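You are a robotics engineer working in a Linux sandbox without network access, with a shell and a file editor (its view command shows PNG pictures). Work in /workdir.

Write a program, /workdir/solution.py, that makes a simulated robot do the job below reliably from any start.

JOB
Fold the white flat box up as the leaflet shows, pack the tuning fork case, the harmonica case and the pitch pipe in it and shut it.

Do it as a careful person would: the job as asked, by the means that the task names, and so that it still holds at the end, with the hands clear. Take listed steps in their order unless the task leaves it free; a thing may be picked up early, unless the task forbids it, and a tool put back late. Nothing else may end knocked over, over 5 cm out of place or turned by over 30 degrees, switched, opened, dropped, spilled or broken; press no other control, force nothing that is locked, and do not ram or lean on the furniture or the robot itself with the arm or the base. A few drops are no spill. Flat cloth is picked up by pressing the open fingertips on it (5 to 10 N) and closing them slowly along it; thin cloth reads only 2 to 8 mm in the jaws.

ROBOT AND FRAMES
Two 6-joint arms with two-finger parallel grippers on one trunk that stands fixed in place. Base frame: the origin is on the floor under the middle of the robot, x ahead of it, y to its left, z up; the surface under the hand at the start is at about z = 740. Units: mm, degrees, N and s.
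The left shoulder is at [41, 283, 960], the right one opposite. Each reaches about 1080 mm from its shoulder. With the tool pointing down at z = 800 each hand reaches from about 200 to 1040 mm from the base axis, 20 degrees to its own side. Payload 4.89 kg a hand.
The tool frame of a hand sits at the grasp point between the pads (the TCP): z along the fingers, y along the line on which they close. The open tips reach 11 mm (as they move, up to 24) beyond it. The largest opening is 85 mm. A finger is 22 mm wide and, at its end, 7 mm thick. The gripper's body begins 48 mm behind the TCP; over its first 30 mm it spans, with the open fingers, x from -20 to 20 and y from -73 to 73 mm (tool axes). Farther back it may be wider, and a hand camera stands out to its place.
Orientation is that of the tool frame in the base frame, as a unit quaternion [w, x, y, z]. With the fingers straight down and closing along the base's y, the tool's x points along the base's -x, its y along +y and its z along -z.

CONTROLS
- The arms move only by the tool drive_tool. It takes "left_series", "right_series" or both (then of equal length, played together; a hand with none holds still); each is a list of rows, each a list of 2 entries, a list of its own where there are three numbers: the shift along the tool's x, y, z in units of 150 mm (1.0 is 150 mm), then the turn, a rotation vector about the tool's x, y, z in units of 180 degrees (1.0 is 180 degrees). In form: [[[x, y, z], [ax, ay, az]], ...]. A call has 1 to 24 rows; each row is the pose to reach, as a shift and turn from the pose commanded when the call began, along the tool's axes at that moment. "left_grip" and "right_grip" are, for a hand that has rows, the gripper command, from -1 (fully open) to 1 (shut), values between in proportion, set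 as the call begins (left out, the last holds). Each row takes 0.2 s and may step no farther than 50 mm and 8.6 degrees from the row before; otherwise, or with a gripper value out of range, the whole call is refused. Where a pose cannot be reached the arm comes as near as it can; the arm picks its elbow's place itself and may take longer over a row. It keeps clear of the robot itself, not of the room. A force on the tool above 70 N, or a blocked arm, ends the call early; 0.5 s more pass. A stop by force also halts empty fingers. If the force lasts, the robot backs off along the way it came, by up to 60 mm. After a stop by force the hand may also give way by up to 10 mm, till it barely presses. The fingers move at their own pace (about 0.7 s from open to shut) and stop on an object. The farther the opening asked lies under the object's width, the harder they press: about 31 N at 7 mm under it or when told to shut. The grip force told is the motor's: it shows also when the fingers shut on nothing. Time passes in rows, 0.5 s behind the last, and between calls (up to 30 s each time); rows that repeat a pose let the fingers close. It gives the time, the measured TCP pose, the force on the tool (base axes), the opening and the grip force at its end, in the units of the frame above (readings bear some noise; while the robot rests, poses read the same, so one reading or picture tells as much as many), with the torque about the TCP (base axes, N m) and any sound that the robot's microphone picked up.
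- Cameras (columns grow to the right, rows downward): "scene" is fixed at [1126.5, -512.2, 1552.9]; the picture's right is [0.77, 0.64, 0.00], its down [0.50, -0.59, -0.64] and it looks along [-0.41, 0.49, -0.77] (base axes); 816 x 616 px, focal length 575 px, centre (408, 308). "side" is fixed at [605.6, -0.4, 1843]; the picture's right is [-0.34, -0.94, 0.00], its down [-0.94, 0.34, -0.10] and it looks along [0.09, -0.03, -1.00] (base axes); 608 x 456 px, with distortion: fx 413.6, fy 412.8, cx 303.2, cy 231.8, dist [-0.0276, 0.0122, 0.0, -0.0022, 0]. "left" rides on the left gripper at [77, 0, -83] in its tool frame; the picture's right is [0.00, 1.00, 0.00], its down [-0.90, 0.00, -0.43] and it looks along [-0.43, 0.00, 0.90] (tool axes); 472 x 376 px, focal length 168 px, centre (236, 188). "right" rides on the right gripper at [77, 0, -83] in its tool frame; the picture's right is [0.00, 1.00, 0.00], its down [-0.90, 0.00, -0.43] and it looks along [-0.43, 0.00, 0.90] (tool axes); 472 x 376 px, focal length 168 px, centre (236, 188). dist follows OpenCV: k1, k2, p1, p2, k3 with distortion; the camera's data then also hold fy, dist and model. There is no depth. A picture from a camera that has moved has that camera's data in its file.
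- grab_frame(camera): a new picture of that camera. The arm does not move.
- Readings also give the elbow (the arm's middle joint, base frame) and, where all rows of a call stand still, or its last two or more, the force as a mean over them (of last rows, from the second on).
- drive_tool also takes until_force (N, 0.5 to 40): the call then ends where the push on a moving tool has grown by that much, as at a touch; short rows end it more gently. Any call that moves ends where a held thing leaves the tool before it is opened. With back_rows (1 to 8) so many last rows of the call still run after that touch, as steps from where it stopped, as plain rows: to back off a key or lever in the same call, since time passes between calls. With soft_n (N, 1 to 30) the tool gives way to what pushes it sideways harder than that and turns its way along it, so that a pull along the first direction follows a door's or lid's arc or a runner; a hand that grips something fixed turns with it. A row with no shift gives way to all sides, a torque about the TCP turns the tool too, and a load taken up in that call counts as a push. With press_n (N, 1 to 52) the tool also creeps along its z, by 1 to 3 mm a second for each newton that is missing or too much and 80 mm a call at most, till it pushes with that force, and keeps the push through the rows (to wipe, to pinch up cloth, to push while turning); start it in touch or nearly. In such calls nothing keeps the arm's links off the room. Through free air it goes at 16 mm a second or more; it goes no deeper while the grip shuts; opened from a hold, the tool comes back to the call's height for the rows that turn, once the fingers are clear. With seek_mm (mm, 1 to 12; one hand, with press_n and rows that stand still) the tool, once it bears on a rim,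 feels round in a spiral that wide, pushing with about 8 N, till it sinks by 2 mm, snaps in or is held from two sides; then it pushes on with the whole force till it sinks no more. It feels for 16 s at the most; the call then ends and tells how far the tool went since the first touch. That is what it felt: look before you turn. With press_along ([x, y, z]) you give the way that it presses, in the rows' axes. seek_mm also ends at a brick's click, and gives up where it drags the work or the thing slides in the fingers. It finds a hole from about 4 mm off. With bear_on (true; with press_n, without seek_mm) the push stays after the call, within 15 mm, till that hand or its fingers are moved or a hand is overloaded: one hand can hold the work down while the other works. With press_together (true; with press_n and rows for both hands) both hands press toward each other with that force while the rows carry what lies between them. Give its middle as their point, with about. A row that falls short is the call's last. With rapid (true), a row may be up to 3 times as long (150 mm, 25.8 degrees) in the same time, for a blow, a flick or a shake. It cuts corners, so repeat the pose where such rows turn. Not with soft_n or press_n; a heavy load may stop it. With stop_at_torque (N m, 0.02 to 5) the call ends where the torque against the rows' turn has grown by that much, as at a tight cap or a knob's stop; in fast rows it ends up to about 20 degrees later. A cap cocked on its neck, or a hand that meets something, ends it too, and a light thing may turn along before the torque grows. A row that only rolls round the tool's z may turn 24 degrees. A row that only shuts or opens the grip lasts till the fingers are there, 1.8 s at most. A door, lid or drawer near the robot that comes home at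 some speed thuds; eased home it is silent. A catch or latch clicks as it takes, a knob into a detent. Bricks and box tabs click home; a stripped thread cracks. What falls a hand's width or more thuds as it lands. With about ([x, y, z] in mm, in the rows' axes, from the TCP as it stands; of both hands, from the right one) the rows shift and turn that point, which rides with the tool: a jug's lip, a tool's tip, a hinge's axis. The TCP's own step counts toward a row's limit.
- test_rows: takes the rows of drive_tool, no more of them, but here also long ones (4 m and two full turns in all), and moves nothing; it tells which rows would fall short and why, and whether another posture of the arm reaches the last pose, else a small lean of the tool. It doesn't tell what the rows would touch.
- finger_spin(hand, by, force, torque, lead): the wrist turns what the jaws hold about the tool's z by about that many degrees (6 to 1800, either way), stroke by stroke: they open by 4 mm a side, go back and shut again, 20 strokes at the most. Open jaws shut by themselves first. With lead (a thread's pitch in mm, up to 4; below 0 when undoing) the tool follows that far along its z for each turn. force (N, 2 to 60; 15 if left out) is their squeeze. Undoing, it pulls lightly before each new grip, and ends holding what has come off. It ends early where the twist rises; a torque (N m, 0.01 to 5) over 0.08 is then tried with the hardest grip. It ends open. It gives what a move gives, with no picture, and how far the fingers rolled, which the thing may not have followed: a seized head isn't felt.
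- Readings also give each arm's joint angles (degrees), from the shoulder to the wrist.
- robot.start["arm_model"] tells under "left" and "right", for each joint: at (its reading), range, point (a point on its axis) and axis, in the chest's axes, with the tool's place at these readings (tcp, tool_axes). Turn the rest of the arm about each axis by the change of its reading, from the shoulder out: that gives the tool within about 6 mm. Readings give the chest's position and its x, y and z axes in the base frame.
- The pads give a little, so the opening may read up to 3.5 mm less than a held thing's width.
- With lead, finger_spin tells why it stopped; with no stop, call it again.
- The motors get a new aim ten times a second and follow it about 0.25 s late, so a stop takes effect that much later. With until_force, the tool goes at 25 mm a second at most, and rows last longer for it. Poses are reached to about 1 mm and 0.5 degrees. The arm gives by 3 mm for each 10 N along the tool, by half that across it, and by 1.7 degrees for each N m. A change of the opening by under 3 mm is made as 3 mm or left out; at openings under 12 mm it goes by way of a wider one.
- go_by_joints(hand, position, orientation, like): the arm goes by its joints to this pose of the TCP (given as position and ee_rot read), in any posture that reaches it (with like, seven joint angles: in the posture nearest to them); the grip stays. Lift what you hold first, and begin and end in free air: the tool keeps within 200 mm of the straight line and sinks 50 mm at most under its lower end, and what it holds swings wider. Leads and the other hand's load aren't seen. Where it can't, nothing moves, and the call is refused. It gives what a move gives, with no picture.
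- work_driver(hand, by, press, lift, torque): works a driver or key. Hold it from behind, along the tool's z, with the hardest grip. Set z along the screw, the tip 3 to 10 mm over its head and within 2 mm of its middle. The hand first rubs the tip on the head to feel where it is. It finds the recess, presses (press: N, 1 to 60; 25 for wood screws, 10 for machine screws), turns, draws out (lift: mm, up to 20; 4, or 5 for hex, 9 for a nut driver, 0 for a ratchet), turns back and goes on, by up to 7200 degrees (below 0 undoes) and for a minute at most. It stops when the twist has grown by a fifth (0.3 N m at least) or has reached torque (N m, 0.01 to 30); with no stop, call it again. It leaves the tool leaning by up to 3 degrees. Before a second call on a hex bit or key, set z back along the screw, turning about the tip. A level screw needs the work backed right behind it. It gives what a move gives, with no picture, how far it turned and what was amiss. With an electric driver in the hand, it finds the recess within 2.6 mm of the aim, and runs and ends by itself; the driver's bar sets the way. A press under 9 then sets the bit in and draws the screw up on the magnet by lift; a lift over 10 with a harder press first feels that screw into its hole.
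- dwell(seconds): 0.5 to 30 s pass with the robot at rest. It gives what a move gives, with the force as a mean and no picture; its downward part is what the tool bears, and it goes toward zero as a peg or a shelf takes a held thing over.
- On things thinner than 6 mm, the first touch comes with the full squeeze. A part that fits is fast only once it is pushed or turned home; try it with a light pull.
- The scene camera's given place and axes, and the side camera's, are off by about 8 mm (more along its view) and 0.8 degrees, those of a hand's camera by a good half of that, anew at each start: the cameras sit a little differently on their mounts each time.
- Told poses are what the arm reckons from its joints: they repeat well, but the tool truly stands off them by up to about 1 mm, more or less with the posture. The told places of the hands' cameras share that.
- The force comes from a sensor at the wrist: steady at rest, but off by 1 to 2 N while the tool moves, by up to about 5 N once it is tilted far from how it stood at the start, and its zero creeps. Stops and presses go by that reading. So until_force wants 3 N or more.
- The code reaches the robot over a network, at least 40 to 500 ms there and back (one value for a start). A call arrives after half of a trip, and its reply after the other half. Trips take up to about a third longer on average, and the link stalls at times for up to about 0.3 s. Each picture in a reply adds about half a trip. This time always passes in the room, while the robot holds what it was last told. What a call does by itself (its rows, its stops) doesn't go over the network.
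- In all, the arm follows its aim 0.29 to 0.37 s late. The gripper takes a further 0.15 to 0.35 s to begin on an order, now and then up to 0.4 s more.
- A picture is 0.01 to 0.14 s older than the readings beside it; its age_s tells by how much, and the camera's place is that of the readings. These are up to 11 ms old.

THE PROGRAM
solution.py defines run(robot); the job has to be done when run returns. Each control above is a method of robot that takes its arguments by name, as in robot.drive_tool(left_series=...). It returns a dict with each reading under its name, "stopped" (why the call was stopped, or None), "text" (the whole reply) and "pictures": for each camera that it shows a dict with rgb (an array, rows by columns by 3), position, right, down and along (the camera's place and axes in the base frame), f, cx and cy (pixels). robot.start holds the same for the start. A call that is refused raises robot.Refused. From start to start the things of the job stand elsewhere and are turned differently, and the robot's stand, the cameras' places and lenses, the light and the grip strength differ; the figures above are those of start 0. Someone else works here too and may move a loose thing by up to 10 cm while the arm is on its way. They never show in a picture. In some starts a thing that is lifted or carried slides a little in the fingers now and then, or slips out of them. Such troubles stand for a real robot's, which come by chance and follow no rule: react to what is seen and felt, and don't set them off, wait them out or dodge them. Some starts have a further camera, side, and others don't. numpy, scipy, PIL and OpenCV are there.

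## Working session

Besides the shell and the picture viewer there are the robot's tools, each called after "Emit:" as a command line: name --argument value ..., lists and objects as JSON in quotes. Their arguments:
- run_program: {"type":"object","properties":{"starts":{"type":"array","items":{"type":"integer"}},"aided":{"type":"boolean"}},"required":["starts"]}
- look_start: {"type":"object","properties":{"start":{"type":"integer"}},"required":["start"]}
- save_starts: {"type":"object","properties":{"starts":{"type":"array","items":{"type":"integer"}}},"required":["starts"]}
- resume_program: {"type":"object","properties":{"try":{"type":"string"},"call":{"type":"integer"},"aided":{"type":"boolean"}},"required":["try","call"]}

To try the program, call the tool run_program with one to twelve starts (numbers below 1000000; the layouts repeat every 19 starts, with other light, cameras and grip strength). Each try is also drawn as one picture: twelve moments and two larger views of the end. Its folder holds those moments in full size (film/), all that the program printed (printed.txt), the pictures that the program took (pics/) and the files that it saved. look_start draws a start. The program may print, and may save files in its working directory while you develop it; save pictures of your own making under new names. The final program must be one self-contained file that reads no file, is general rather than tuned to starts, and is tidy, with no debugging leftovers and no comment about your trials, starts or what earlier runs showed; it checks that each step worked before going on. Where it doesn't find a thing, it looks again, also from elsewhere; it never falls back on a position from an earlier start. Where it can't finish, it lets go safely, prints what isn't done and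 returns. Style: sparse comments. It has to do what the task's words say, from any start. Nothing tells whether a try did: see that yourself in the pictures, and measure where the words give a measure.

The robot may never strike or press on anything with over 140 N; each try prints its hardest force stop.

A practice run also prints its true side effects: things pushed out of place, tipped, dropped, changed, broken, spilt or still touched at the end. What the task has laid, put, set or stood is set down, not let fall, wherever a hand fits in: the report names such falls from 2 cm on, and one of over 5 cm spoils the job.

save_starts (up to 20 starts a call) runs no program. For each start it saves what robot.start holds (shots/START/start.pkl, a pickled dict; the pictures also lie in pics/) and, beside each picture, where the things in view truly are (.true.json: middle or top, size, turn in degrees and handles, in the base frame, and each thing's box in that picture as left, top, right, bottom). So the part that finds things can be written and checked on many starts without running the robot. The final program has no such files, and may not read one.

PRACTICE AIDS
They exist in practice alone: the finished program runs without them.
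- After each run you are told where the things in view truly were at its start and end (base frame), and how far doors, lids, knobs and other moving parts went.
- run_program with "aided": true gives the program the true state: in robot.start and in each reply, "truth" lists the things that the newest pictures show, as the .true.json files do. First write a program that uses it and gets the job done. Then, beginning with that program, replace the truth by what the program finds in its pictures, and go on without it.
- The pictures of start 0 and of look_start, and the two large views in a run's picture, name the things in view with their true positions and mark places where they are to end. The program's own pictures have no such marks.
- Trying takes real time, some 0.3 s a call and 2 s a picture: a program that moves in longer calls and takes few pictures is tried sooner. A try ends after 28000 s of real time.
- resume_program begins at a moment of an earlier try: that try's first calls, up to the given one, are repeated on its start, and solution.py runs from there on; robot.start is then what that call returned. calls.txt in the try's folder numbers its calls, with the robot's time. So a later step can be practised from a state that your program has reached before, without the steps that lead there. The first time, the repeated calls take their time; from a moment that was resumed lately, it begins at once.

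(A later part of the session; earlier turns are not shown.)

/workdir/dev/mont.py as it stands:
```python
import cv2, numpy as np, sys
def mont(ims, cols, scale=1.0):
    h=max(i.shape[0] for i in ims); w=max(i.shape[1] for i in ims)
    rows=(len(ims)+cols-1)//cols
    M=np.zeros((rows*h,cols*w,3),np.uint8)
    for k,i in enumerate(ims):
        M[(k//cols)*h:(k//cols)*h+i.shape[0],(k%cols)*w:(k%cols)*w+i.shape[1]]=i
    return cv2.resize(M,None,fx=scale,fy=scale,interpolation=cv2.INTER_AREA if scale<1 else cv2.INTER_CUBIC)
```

View /workdir/dev/m1.png

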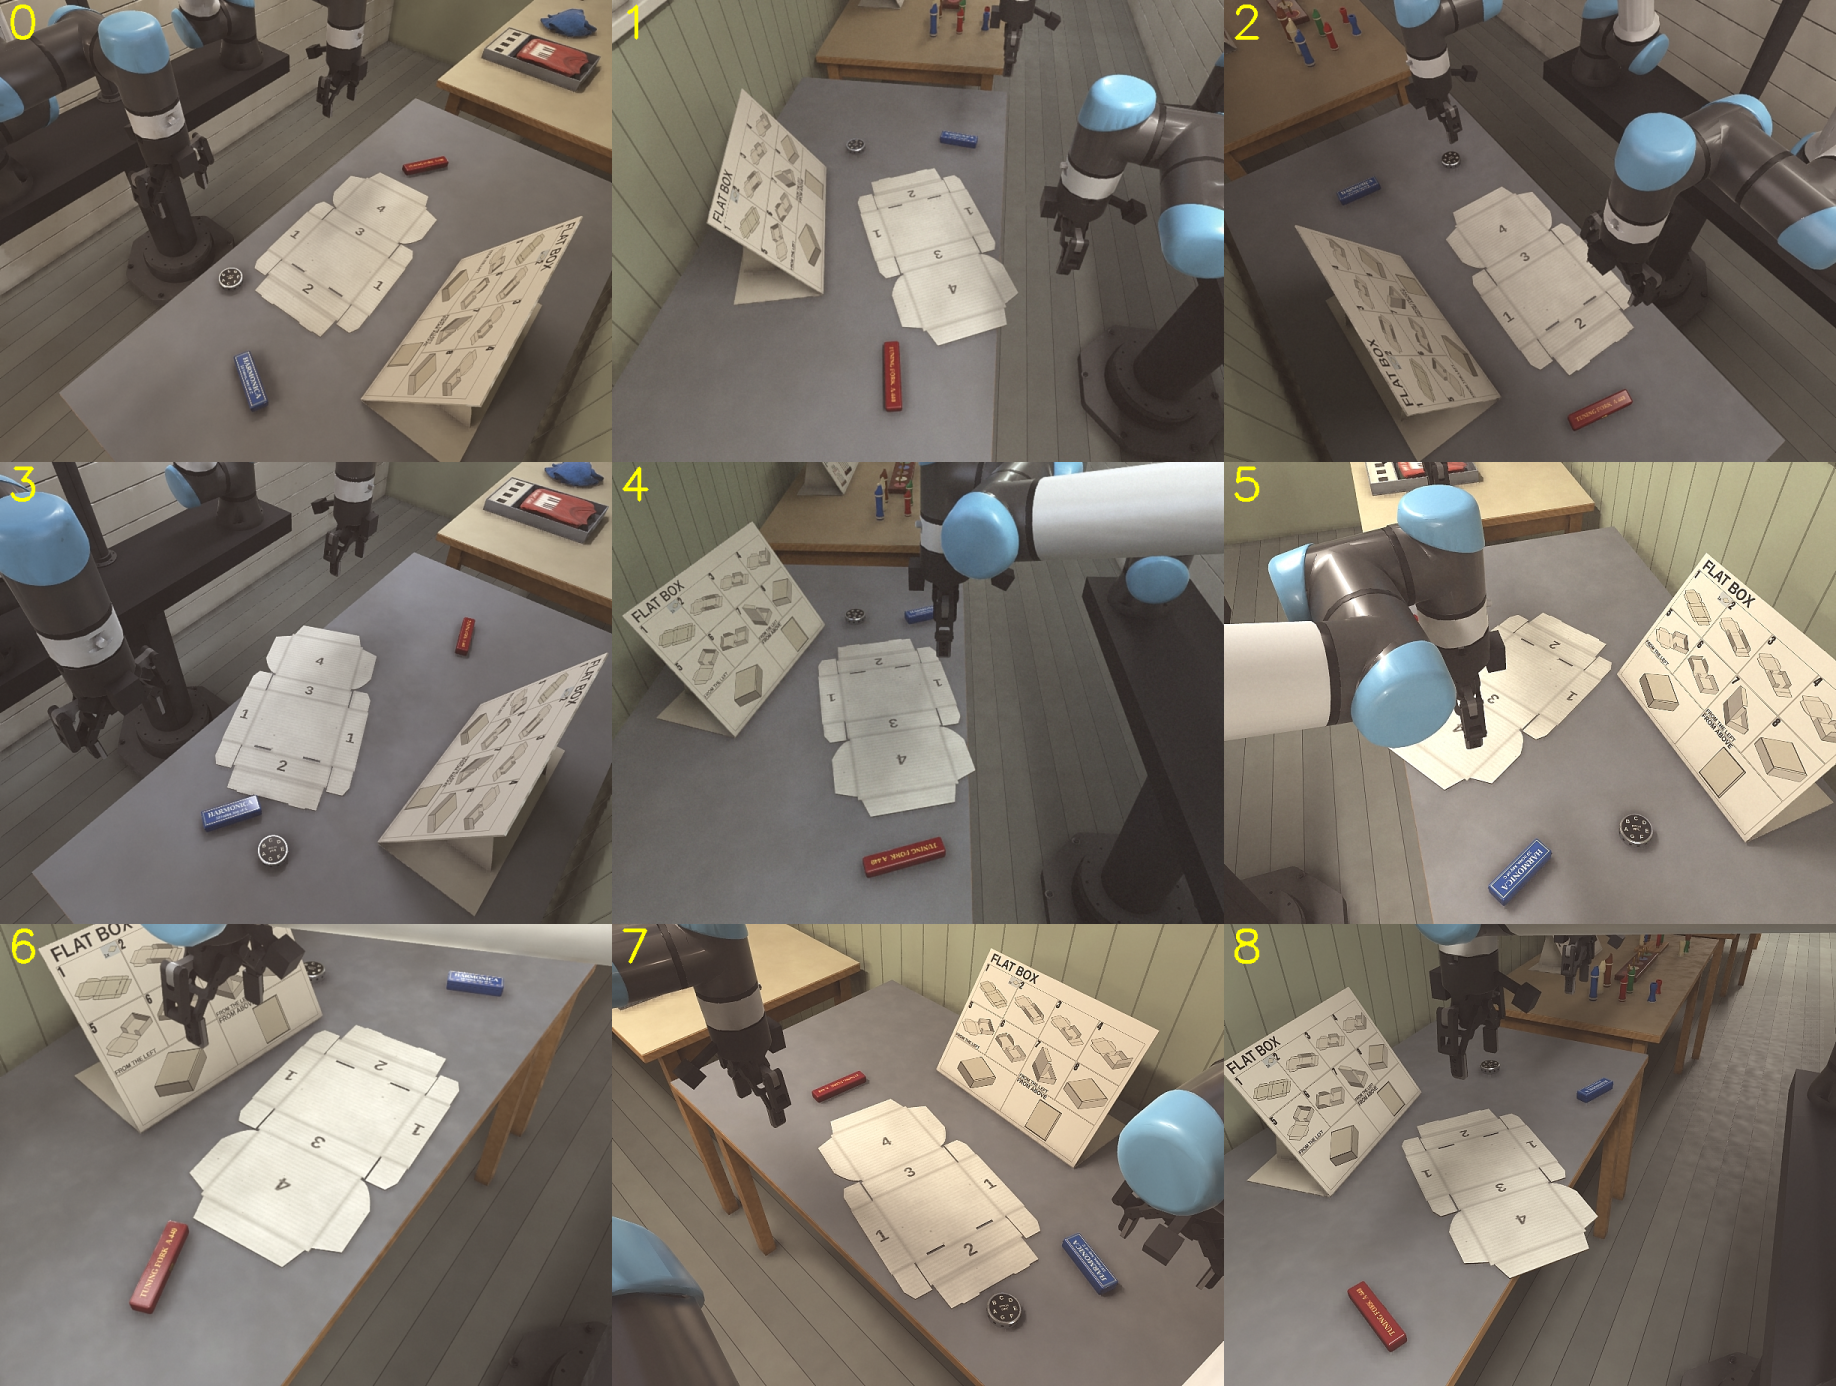

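View /workdir/dev/m2.png

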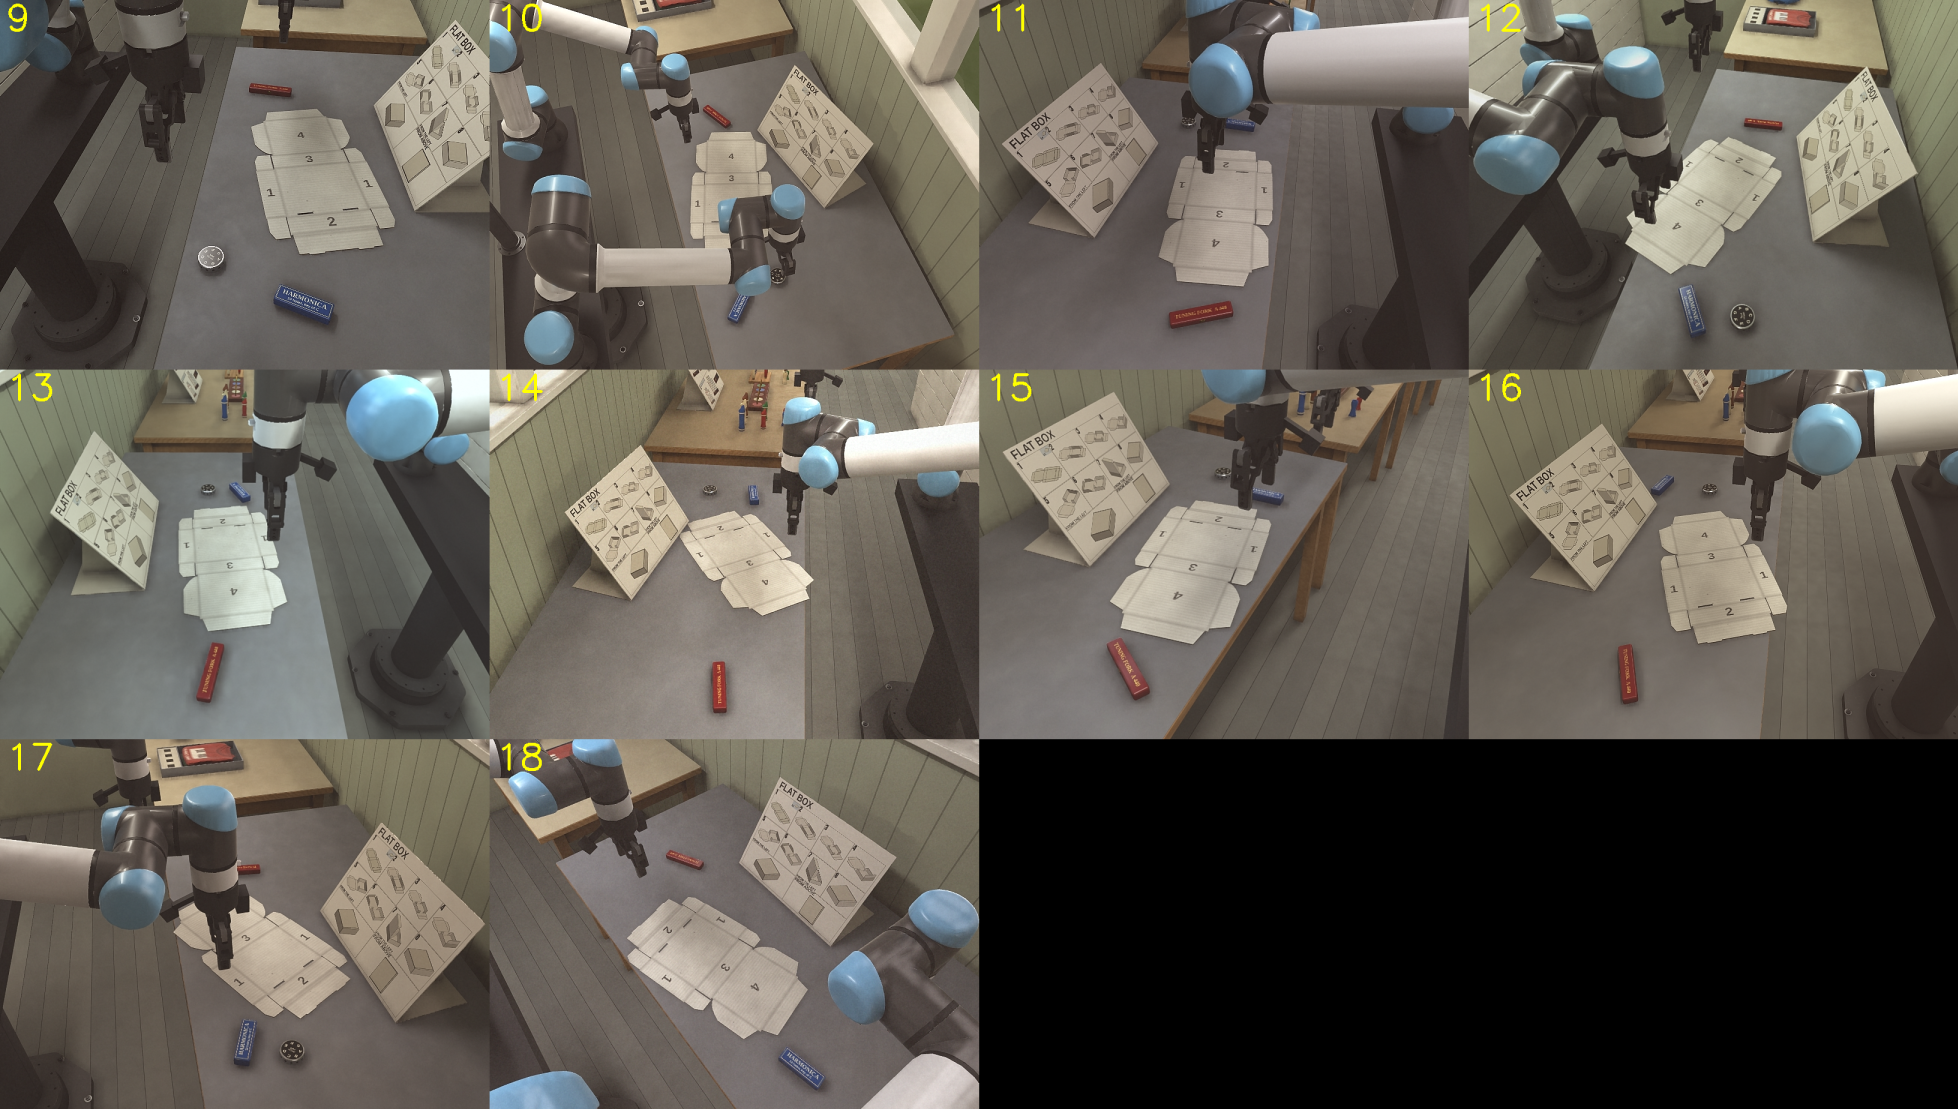

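```bash
cd /workdir && python3 -c "
import cv2
i=cv2.imread('shots/5/pics/000_scene.png')[100:520,500:816]
a=cv2.resize(i,None,fx=3,fy=3,interpolation=cv2.INTER_CUBIC)
cv2.imwrite('dev/l1.png',a)
"
cat > solution.py <<'EOF'
import numpy as np, cv2
from scipy.spatial.transform import Rotation as Ro

def pose(r,h):
    q=r[h+'_ee_rot']; return np.array(r[h+'_position'],float), Ro.from_quat([q[1],q[2],q[3],q[0]]).as_matrix()
def quat(R):
    q=Ro.from_matrix(R).as_quat(); return [float(q[3]),float(q[0]),float(q[1]),float(q[2])]
def move(robot,r,h,p,R,grip=None):
    p0,R0=pose(r,h)
    d=R0.T@(np.array(p)-p0); rv=Ro.from_matrix(R0.T@R).as_rotvec()
    n=int(max(np.linalg.norm(d)/30,np.degrees(np.linalg.norm(rv))/7))+1
    rows=[[list(d*k/n/150),list(rv*k/n/np.pi)] for k in range(1,n+1)]
    kw={h+'_series':rows}
    if grip is not None: kw[h+'_grip']=grip
    r=robot.drive_tool(**kw); print(r['text'], list(r['pictures'])); return r
D=np.diag([-1.,1,-1])
def run(robot):
    r=robot.start
    print([t['name'] for t in r.get('truth',[])] if isinstance(r.get('truth'),list) else r.get('truth'))
    # camera on the far side looks back; tool tilted forward
    R=Ro.from_euler('y',-35,degrees=True).as_matrix()@D
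    r=move(robot,r,'left',[850,130,1000],R)
    g=robot.grab_frame(camera='left')
    print(g.keys())
    r=move(robot,r,'left',[950,100,960],R)
    g=robot.grab_frame(camera='left')
    r=move(robot,r,'left',[950,0,960],R)
    g=robot.grab_frame(camera='left')
    r=move(robot,r,'left',[950,-100,960],R)
    g=robot.grab_frame(camera='left')
    r=move(robot,r,'left',[900,0,870],R)
    g=robot.grab_frame(camera='left')
    r=move(robot,r,'left',[700,0,900],D,grip=1)
    g=robot.grab_frame(camera='left')
    g=robot.grab_frame(camera='scene')
EOF
```

```text
(no output)
```

View /workdir/dev/l1.png

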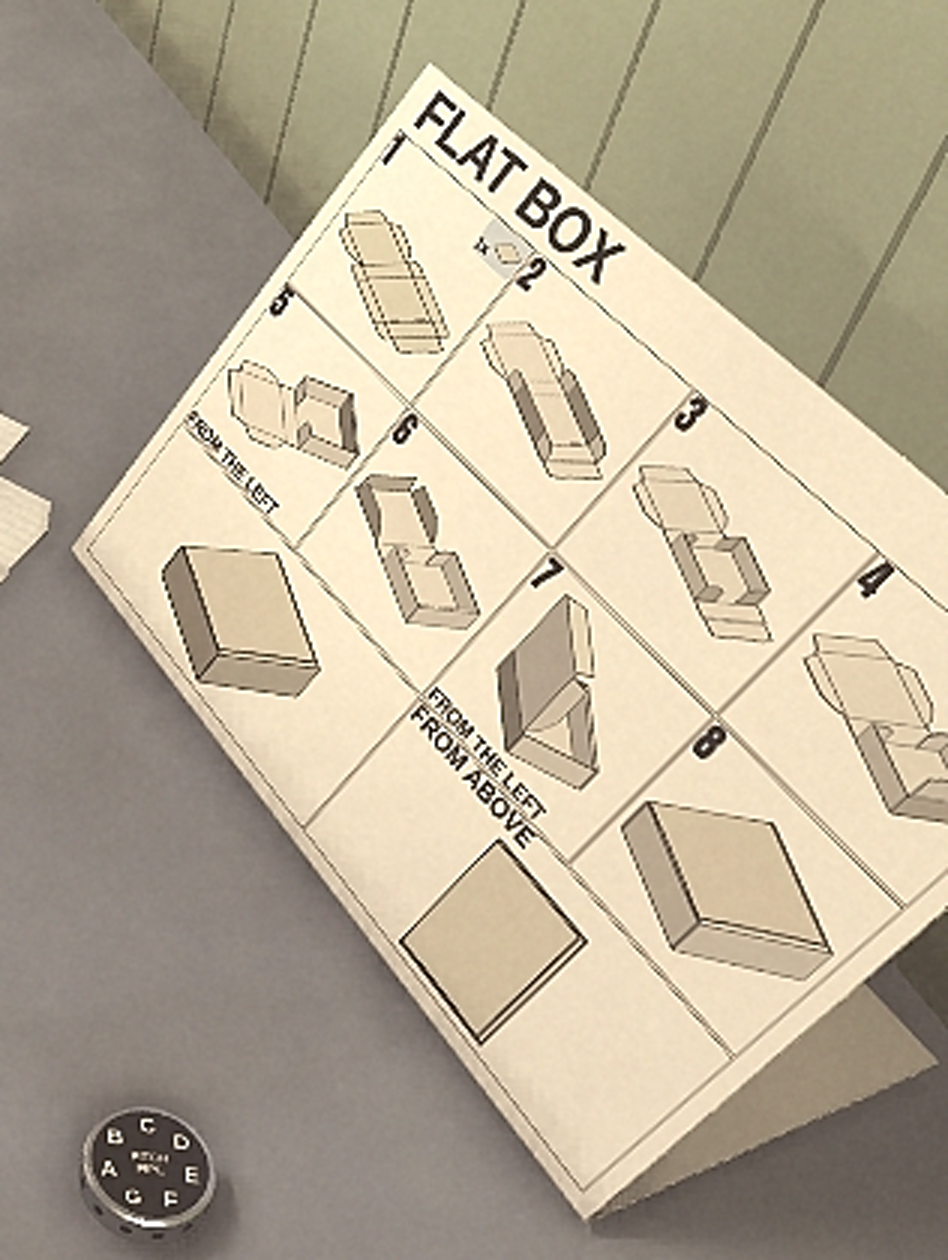

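Emit:
run_program --starts '[0]' --aided true

```text
start 0: the program ran to its end; ended at 15 s after 13 calls; force stops 0; side effects: none; picture: runs/002_start0/film.png
truly, at the start (base frame, mm): white flat box middle [808.0, -11.0, 741.0], turned 2.0 degrees; tuning fork case middle [805.0, 409.0, 750.0], turned 58.0 degrees; white flat box inside top [808.0, -9.0, 743.0], turned 2.0 degrees; harmonica case middle [864.0, -349.0, 752.0], turned -27.0 degrees; pitch pipe middle [667.0, -214.0, 749.0], turned 57.0 degrees; white flat box left lid wing middle [689.0, 194.0, 741.0], turned to 0.0 degrees (shut 90.0, open 0.0); white flat box left back ear middle [683.0, 89.0, 741.0], turned to 0.0 degrees (shut 90.0, open 0.0); white flat box lid middle [800.0, 195.0, 741.0], turned to 0.0 degrees (shut 90.0, open 0.0); white flat box lid flap middle [796.0, 291.0, 741.0], turned to 0.0 degrees (shut 90.0, open 0.0); white flat box back wall middle [804.0, 95.0, 741.0], turned to -0.0 degrees (shut 90.0, open 0.0); white flat box left front ear middle [692.0, -123.0, 741.0], turned to -0.0 degrees (shut 90.0, open 0.0); white flat box left side middle [688.0, -16.0, 741.0], turned to 0.0 degrees (shut 90.0, open 0.0); white flat box inner wall middle [815.0, -171.0, 741.0], turned to 0.0 degrees (shut 90.0, open 0.0); white flat box wall top middle [814.0, -144.0, 741.0], turned to -0.0 degrees (shut 90.0, open 0.0); white flat box front wall middle [813.0, -117.0, 741.0], turned to -0.0 degrees (shut 90.0, open 0.0); white flat box right lid wing middle [910.0, 203.0, 741.0], turned to 0.0 degrees (shut 90.0, open 0.0)
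truly, at the end (base frame, mm): white flat box middle [808.0, -11.0, 741.0], turned 2.0 degrees; tuning fork case middle [805.0, 409.0, 750.0], turned 58.0 degrees; white flat box inside top [808.0, -9.0, 743.0], turned 2.0 degrees; harmonica case middle [864.0, -349.0, 752.0], turned -27.0 degrees; pitch pipe middle [667.0, -214.0, 749.0], turned 57.0 degrees; white flat box left side middle [688.0, -16.0, 741.0], turned to 0.0 degrees (shut 90.0, open 0.0); white flat box left back ear middle [683.0, 89.0, 741.0], turned to 0.0 degrees (shut 90.0, open 0.0); white flat box left front ear middle [692.0, -123.0, 741.0], turned to -0.0 degrees (shut 90.0, open 0.0); white flat box back wall middle [804.0, 95.0, 741.0], turned to -0.0 degrees (shut 90.0, open 0.0); white flat box front wall middle [813.0, -117.0, 741.0], turned to -0.0 degrees (shut 90.0, open 0.0); white flat box wall top middle [814.0, -144.0, 741.0], turned to -0.0 degrees (shut 90.0, open 0.0); white flat box left lid wing middle [689.0, 194.0, 741.0], turned to 0.0 degrees (shut 90.0, open 0.0); white flat box inner wall middle [815.0, -171.0, 741.0], turned to 0.0 degrees (shut 90.0, open 0.0); white flat box lid middle [800.0, 195.0, 741.0], turned to 0.0 degrees (shut 90.0, open 0.0); white flat box right side middle [929.0, -6.0, 741.0], turned to 0.0 degrees (shut 90.0, open 0.0); white flat box right back ear middle [924.0, 99.0, 741.0], turned to 0.0 degrees (shut 90.0, open 0.0)
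truly, parts that move: white flat box left lid wing turns from 90 (shut) to 0 (open) degrees: 0 at the start, 0 to 0 on the way, 0 at the end; white flat box left back ear turns from 90 (shut) to 0 (open) degrees: 0 at the start, 0 to 0 on the way, 0 at the end; white flat box lid turns from 90 (shut) to 0 (open) degrees: 0 at the start, 0 to 0 on the way, 0 at the end; white flat box lid flap turns from 90 (shut) to 0 (open) degrees: 0 at the start, 0 to 0 on the way, 0 at the end; white flat box back wall turns from 90 (shut) to 0 (open) degrees: -0 at the start, -0 to -0 on the way, -0 at the end; white flat box left front ear turns from 90 (shut) to 0 (open) degrees: -0 at the start, -0 to -0 on the way, -0 at the end; white flat box left side turns from 90 (shut) to 0 (open) degrees: 0 at the start, 0 to 0 on the way, 0 at the end; white flat box inner wall turns from 90 (shut) to 0 (open) degrees: 0 at the start, 0 to 0 on the way, 0 at the end

chest position: [-0.0, 0.1, 960.1]
chest axes: [[1.0, 0.0, 0.0], [0.0, 1.0, 0.0], [0.0, 0.0, 1.0]] []
time: 9.7
left_position: [949.2, -74.5, 959.4]
left_ee_rot: [0.302, -0.002, 0.953, -0.001]
left_ft_force: [-1.1, 1.5, 1.1]
left_torque: [-0.13, -0.03, -0.11]
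left_width: 85.2
left_gripper_force: 0.0
left_joint angles: [24.8, 78.0, 0.0, 3.9, 114.4, 103.9, 21.0]
left_elbow: [435.0, 239.1, 1048.1]
left hand out of reach, approached as far as the arm can: row 4 (row 4: joint 3 at its end (1 is at the shoulder); short by 25.0 mm and 0.0 degrees)
right_position: [636.5, -257.0, 1029.6]
right_ee_rot: [0.0, 0.0, 1.0, 0.0]
right_ft_force: [-0.2, 0.3, 0.7]
right_torque: [-0.04, -0.01, -0.01]
right_width: 85.2
right_gripper_force: 0.1
right_joint angles: [2.9, 14.3, 0.0, 90.5, 104.8, 90.0, 2.9]
right_elbow: [164.8, -408.0, 1372.0]
left joints allow a turn about the tool's z of: [190.0, -150.0]
chest position: [-0.1, 0.1, 960.1]
chest axes: [[1.0, -0.0001, 0.0001], [0.0001, 1.0, 0.0], [-0.0001, 0.0, 1.0]] []
time: 12.6
left_position: [900.0, -1.1, 870.2]
left_ee_rot: [0.301, -0.001, 0.954, 0.001]
left_ft_force: [-1.1, 2.4, 0.9]
left_torque: [-0.23, -0.03, -0.18]
left_width: 85.2
left_gripper_force: 0.0
left_joint angles: [21.6, 59.5, 0.0, 54.8, 147.3, 102.3, 18.0]
left_elbow: [398.0, 278.8, 1175.8]
right_position: [636.6, -256.7, 1029.5]
right_ee_rot: [0.0, 0.0, 1.0, 0.0]
right_ft_force: [0.0, 0.7, 1.0]
right_torque: [-0.09, 0.0, 0.01]
right_width: 85.2
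right_gripper_force: 0.1
right_joint angles: [2.9, 14.4, 0.0, 90.4, 104.8, 90.0, 2.9]
right_elbow: [164.8, -408.0, 1372.0]
left joints allow a turn about the tool's z of: [190.0, -150.0]
chest position: [-0.0, 0.1, 960.1]
chest axes: [[1.0, 0.0, 0.0], [0.0, 1.0, 0.0], [0.0, 0.0, 1.0]] []
time: 15.0
left_position: [700.2, 0.8, 900.1]
left_ee_rot: [0.002, 0.0, 1.0, 0.002]
left_ft_force: [0.3, 0.2, -0.5]
left_torque: [-0.03, 0.04, -0.01]
left_width: 0.0
left_gripper_force: 24.8
left_joint angles: [23.2, 42.0, 0.0, 67.9, 110.0, 90.2, 23.1]
left_elbow: [319.1, 301.1, 1275.9]
right_position: [636.7, -256.7, 1029.4]
right_ee_rot: [0.0, 0.0, 1.0, 0.0]
right_ft_force: [-0.1, 0.3, 0.9]
right_torque: [-0.05, -0.01, 0.01]
right_width: 85.2
right_gripper_force: 0.0
right_joint angles: [2.9, 14.4, 0.0, 90.4, 104.8, 90.0, 2.9]
right_elbow: [164.8, -408.0, 1372.0]
left joints allow a turn about the tool's z of: [190.0, -150.0]
chest position: [0.1, 0.1, 960.1]
chest axes: [[1.0, 0.0, -0.0001], [0.0, 1.0, 0.0], [0.0001, 0.0, 1.0]] []
```

```bash
cd /workdir && ls -R runs | head -60; cat runs/002_start0/calls.txt | cut -c1-300; head -40 runs/002_start0/printed.txt; python3 -c "
import sys,glob; sys.path.insert(0,'dev')
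from mont import *
fs=sorted(glob.glob('runs/002_start0/pics/*left.png'))
print(fs)
cv2.imwrite('dev/m1.png',mont([cv2.imread(f) for f in fs[-6:]],3,1.4))"
```

```text
runs:
002_start0

runs/002_start0:
calls.txt
film
film.png
pics
printed.txt
solution.py

runs/002_start0/film:
00_0s.png
01_0s.png
02_5s.png
03_5s.png
04_5s.png
05_13s.png
06_13s.png
07_15s.png
08_15s.png
09_15s.png
10_15s.png
11_15s.png

runs/002_start0/pics:
000_left.json
000_left.png
000_right.json
000_right.png
000_scene.json
000_scene.png
000_side.json
000_side.png
002_left.json
002_left.png
005_left.json
005_left.png
007_left.json
007_left.png
009_left.json
009_left.png
012_left.json
012_left.png
014_left.json
014_left.png
015_scene.json
015_scene.png
1 2.3 s drive_tool
2 2.5 s grab_frame
3 5.2 s drive_tool
4 5.3 s grab_frame
5 7.9 s drive_tool
6 8.0 s grab_frame
7 9.7 s drive_tool
8 9.8 s grab_frame
9 12.6 s drive_tool
10 12.8 s grab_frame
11 15.0 s drive_tool
12 15.2 s grab_frame
13 15.4 s grab_frame
['white flat box', 'tuning fork case', 'white flat box inside', 'harmonica case', 'pitch pipe', 'white flat box left lid wing', 'white flat box left back ear', 'white flat box lid', 'white flat box lid flap', 'white flat box back wall', 'white flat box left front ear', 'white flat box left side', 'white flat box inner wall', 'white flat box wall top', 'white flat box front wall', 'white flat box right lid wing']
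time: 2.3
left_position: [850.1, 130.3, 1000.7]
left_ee_rot: [0.298, -0.002, 0.955, 0.002]
left_ft_force: [-1.9, 1.5, 0.3]
left_torque: [-0.15, -0.2, -0.1]
left_width: 85.2
left_gripper_force: 0.0
left_joint angles: [13.2, 37.4, 0.0, 75.8, 147.1, 97.7, 11.0]
left_elbow: [309.8, 354.1, 1297.9]
right_position: [636.6, -257.0, 1029.5]
right_ee_rot: [0.0, 0.0, 1.0, 0.0]
right_ft_force: [0.1, -0.4, -0.1]
right_torque: [0.06, 0.01, -0.01]
right_width: 85.2
right_gripper_force: 0.0
right_joint angles: [2.9, 14.3, 0.0, 90.5, 104.8, 90.0, 2.9]
right_elbow: [164.8, -408.0, 1372.0]
left joints allow a turn about the tool's z of: [180.0, -160.0]
chest position: [-0.0, 0.1, 960.1]
chest axes: [[1.0, -0.0001, 0.0], [0.0001, 1.0, 0.0], [0.0, 0.0, 1.0]] []
dict_keys(['stopped', 'text', 'taken', 'truth', 'pictures'])
time: 5.2
left_position: [950.5, 100.2, 960.7]
left_ee_rot: [0.304, 0.002, 0.953, -0.003]
left_ft_force: [-2.0, 1.4, 0.7]
left_torque: [-0.16, -0.16, -0.09]
left_width: 85.2
left_gripper_force: 0.1
left_joint angles: [13.5, 54.2, 0.0, 51.7, 140.6, 97.5, 11.0]
left_elbow: [392.9, 333.1, 1208.9]
right_position: [636.6, -256.8, 1029.5]
right_ee_rot: [0.0, 0.0, 1.0, 0.0]
right_ft_force: [0.5, 0.0, 0.7]
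right_torque: [0.0, 0.06, -0.01]
right_width: 85.2
right_gripper_force: 0.0
right_joint angles: [2.9, 14.4, 0.0, 90.4, 104.8, 90.0, 2.9]
right_elbow: [164.8, -408.0, 1372.0]
left joints allow a turn about the tool's z of: [180.0, -160.0]
['runs/002_start0/pics/000_left.png', 'runs/002_start0/pics/002_left.png', 'runs/002_start0/pics/005_left.png', 'runs/002_start0/pics/007_left.png', 'runs/002_start0/pics/009_left.png', 'runs/002_start0/pics/012_left.png', 'runs/002_start0/pics/014_left.png']
```

View /workdir/dev/m1.png

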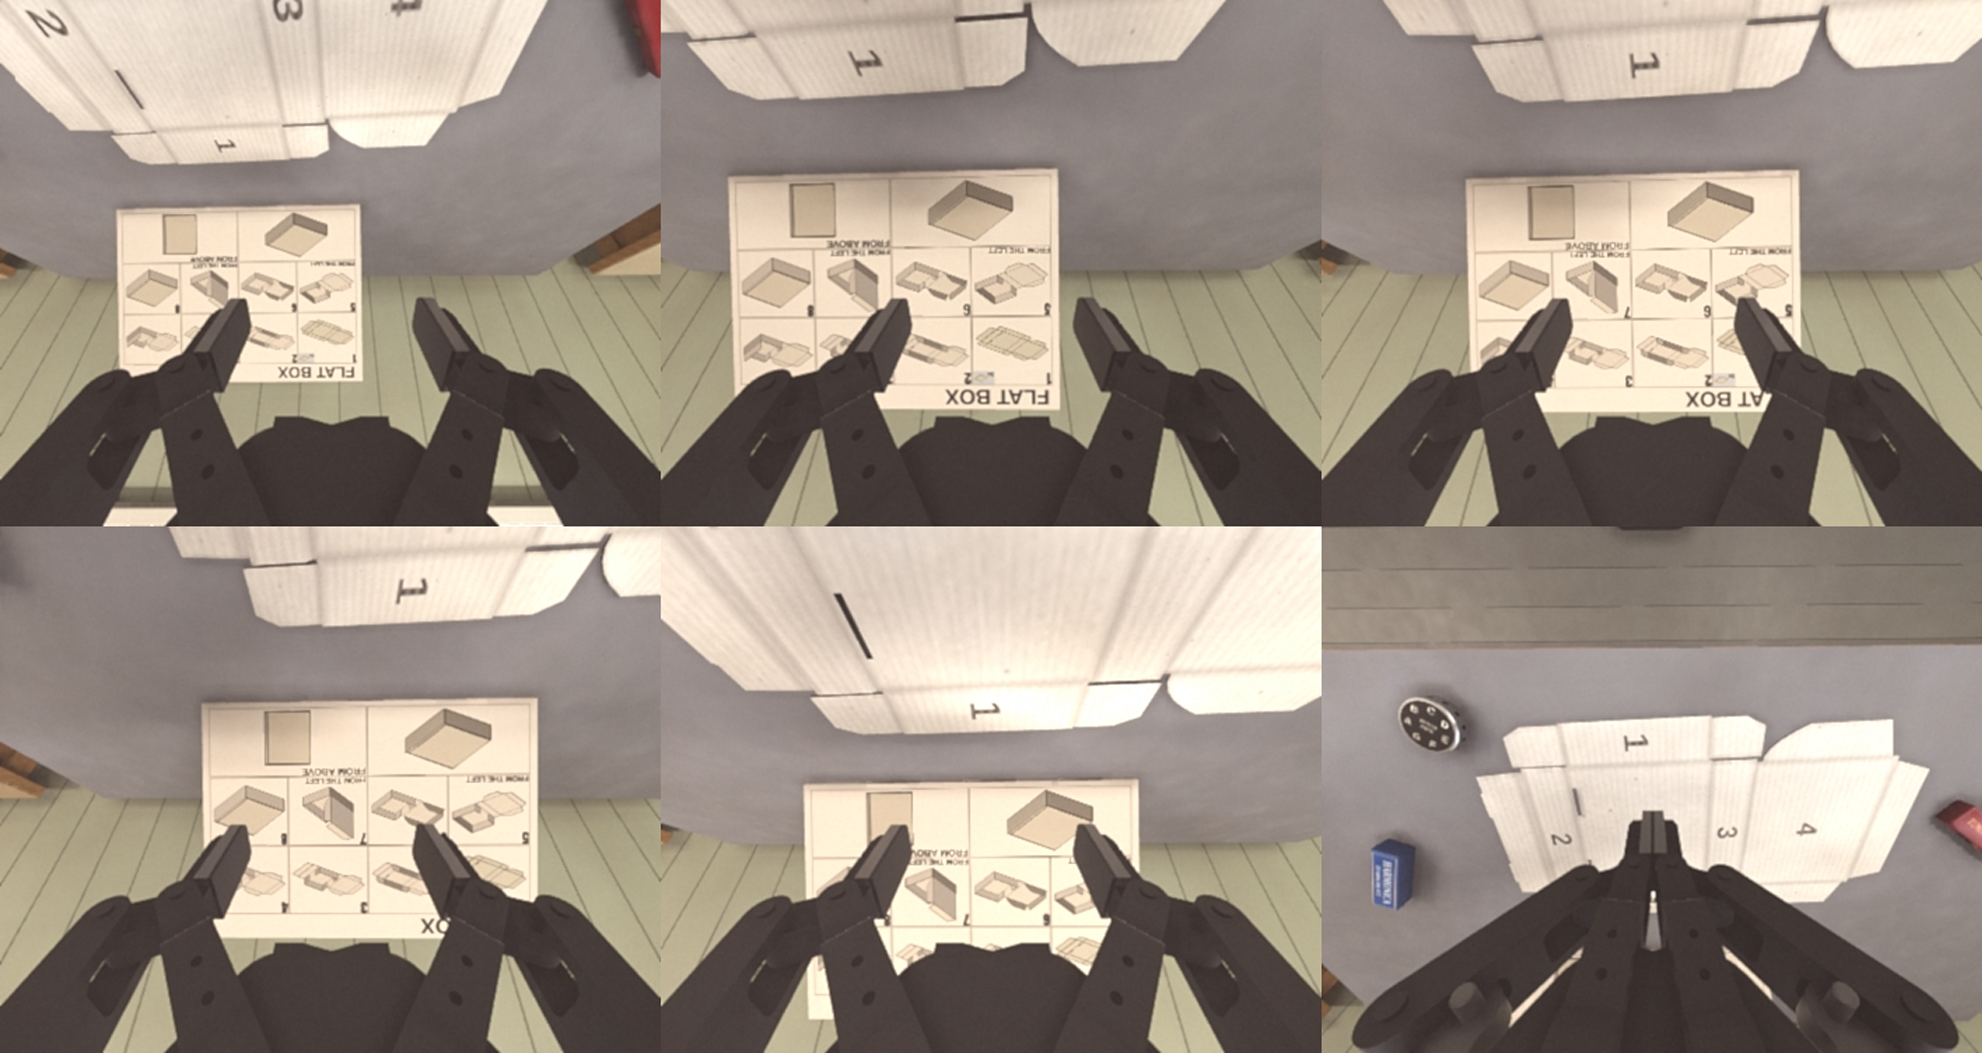

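View /workdir/runs/002_start0/film.png

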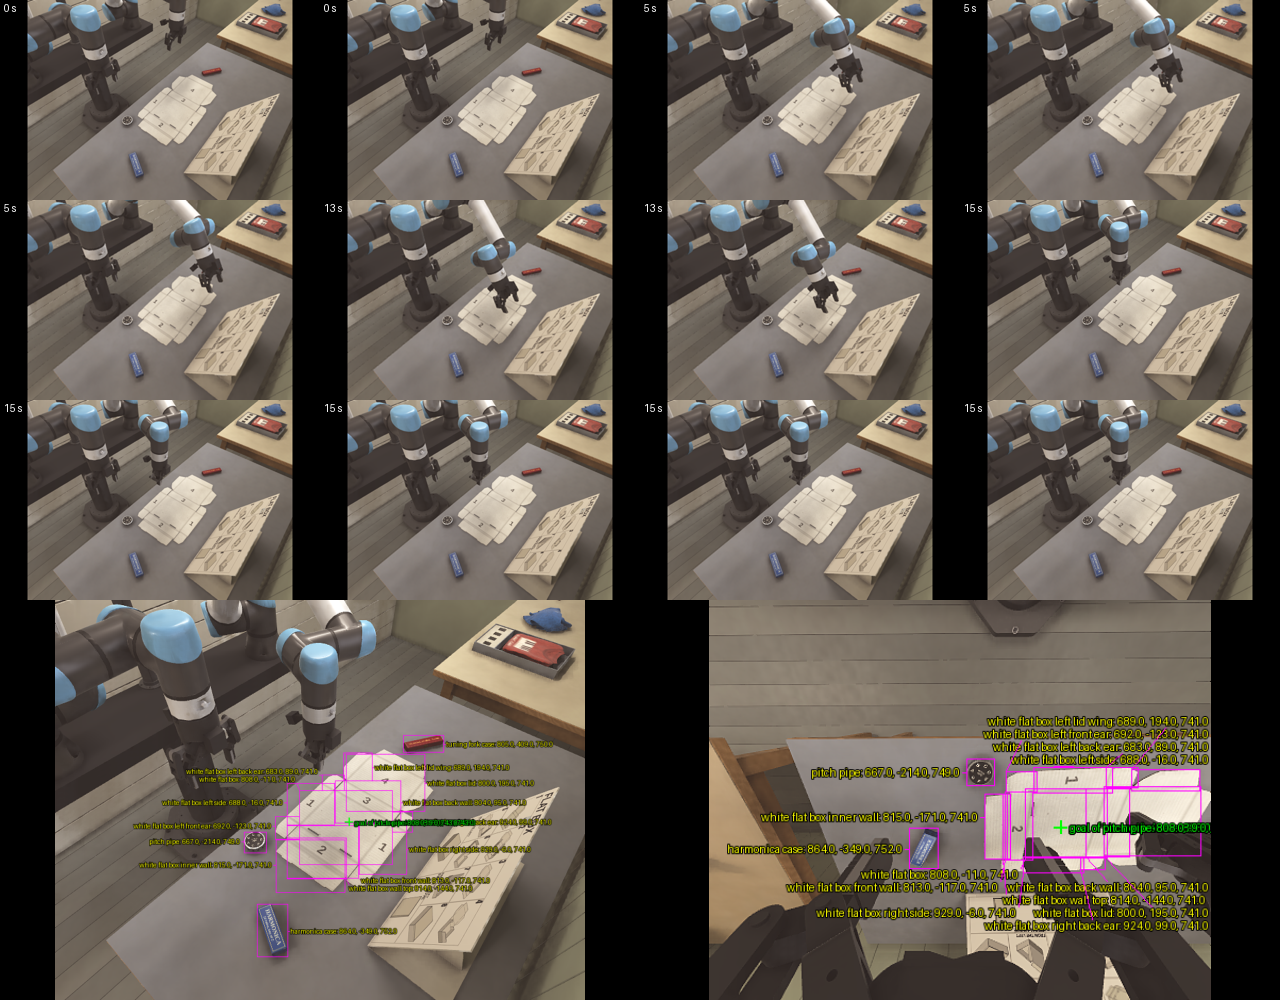

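```bash
cd /workdir && cat > dev/geo.py <<'EOF'
import json,glob,os,numpy as np,cv2,pickle
rows={}
for f in glob.glob('shots/*/pics/*.true.json'):
    s=f.split('/')[1]
    for t in json.load(open(f))['things']: rows.setdefault(s,{})[t['name']]=t
acc={}
poses={}
for s,T in rows.items():
    b=T['white flat box']; c=np.array(b['centre'][:2])
    # refine the yaw from far pivots
    v=np.array(T['white flat box lid flap']['centre'][:2])-np.array(T['white flat box inner wall']['centre'][:2]) if 'white flat box lid flap' in T and 'white flat box inner wall' in T else None
    a=np.arctan2(-v[0],v[1]) if v is not None else np.radians(b['yaw'])
    R=np.array([[np.cos(a),np.sin(a)],[-np.sin(a),np.cos(a)]])
    poses[s]=(c.tolist(),float(a))
    for n,t in T.items():
        if 'pivot' in t:
            for k in ['centre','pivot','handles']:
                if k in t:
                    p=np.array(t[k]).reshape(-1)[:2]
                    acc.setdefault((n,k),[]).append(R@(p-c))
for k in sorted(acc): print(k,np.mean(acc[k],0).round(1),np.std(acc[k],0).round(1),len(acc[k]))
json.dump(poses,open('dev/poses.json','w'))
EOF
python3 dev/geo.py; python3 -c "
import cv2,numpy as np
i=cv2.imread('/workdir/shots/7/pics/000_scene.png')
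src=np.float32([[505,31],[729,141],[616,323],[431,196]])
dst=np.float32([[0,0],[1600,0],[1600,1200],[0,1200]])
cv2.imwrite('/workdir/dev/l1.png',cv2.warpPerspective(i,cv2.getPerspectiveTransform(src,dst),(1600,1200),flags=cv2.INTER_CUBIC))
"
```

```text
('white flat box back wall', 'centre') [-1.000e-01  1.057e+02] [0.3 0.4] 19
('white flat box back wall', 'pivot') [-0.2 81.5] [0.4 0.5] 19
('white flat box front wall', 'centre') [-1.000e-01 -1.058e+02] [0.3 0.4] 13
('white flat box front wall', 'pivot') [ -0.1 -81.5] [0.5 0.4] 13
('white flat box inner wall', 'centre') [  -0.  -160.1] [0.4 0.4] 16
('white flat box inner wall', 'handles') [  -0.3 -175.7] [0.4 0.4] 16
('white flat box inner wall', 'pivot') [-1.000e-01 -1.365e+02] [0.4 0.4] 16
('white flat box left back ear', 'centre') [-120.5  105.1] [0.3 0.4] 17
('white flat box left back ear', 'handles') [-110.9  125.6] [0.4 0.5] 17
('white flat box left back ear', 'pivot') [-121.4   78.3] [0.4 0.4] 17
('white flat box left front ear', 'centre') [-120.4 -107.6] [0.5 0.5] 16
('white flat box left front ear', 'handles') [-110.8 -130.2] [0.3 0.4] 16
('white flat box left front ear', 'pivot') [-121.4  -78.2] [0.4 0.4] 16
('white flat box left lid wing', 'centre') [-110.6  209.3] [0.4 0.6] 17
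('white flat box left lid wing', 'handles') [-124.1  220.2] [0.5 0.4] 17
('white flat box left lid wing', 'pivot') [-92.1 206.3] [0.5 0.3] 17
('white flat box left side', 'centre') [-1.206e+02 -1.000e-01] [0.5 0.5] 14
('white flat box left side', 'pivot') [-96.5  -0.1] [0.4 0.4] 14
('white flat box lid', 'centre') [-2.000e-01  2.062e+02] [0.4 0.4] 18
('white flat box lid', 'pivot') [ -0.2 129.6] [0.3 0.4] 18
('white flat box lid flap', 'centre') [-2.000e-01  3.023e+02] [0.6 0.4] 19
('white flat box lid flap', 'handles') [-3.000e-01  3.145e+02] [0.5 0.4] 19
('white flat box lid flap', 'pivot') [-2.000e-01  2.826e+02] [0.5 0.3] 19
('white flat box right back ear', 'centre') [120.3 105.3] [0.5 0.4] 10
('white flat box right back ear', 'handles') [116.2 125.8] [0.3 0.5] 10
('white flat box right back ear', 'pivot') [121.   78.3] [0.3 0.5] 10
('white flat box right front ear', 'centre') [ 120.2 -107.5] [0.4 0.4] 6
('white flat box right front ear', 'handles') [ 116.1 -130.2] [0.3 0.6] 6
('white flat box right front ear', 'pivot') [121.1 -78.2] [0.3 0.6] 6
('white flat box right lid wing', 'centre') [110.3 209.4] [0.5 0.4] 18
('white flat box right lid wing', 'handles') [123.8 220.5] [0.5 0.5] 18
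('white flat box right lid wing', 'pivot') [ 91.9 206.3] [0.5 0.4] 18
('white flat box right side', 'centre') [120.5   0.3] [0.5 0.4] 9
('white flat box right side', 'pivot') [96.3  0.2] [0.3 0.5] 9
('white flat box wall top', 'centre') [-1.000e-01 -1.333e+02] [0.4 0.4] 15
('white flat box wall top', 'pivot') [-1.000e-01 -1.297e+02] [0.5 0.4] 15
```

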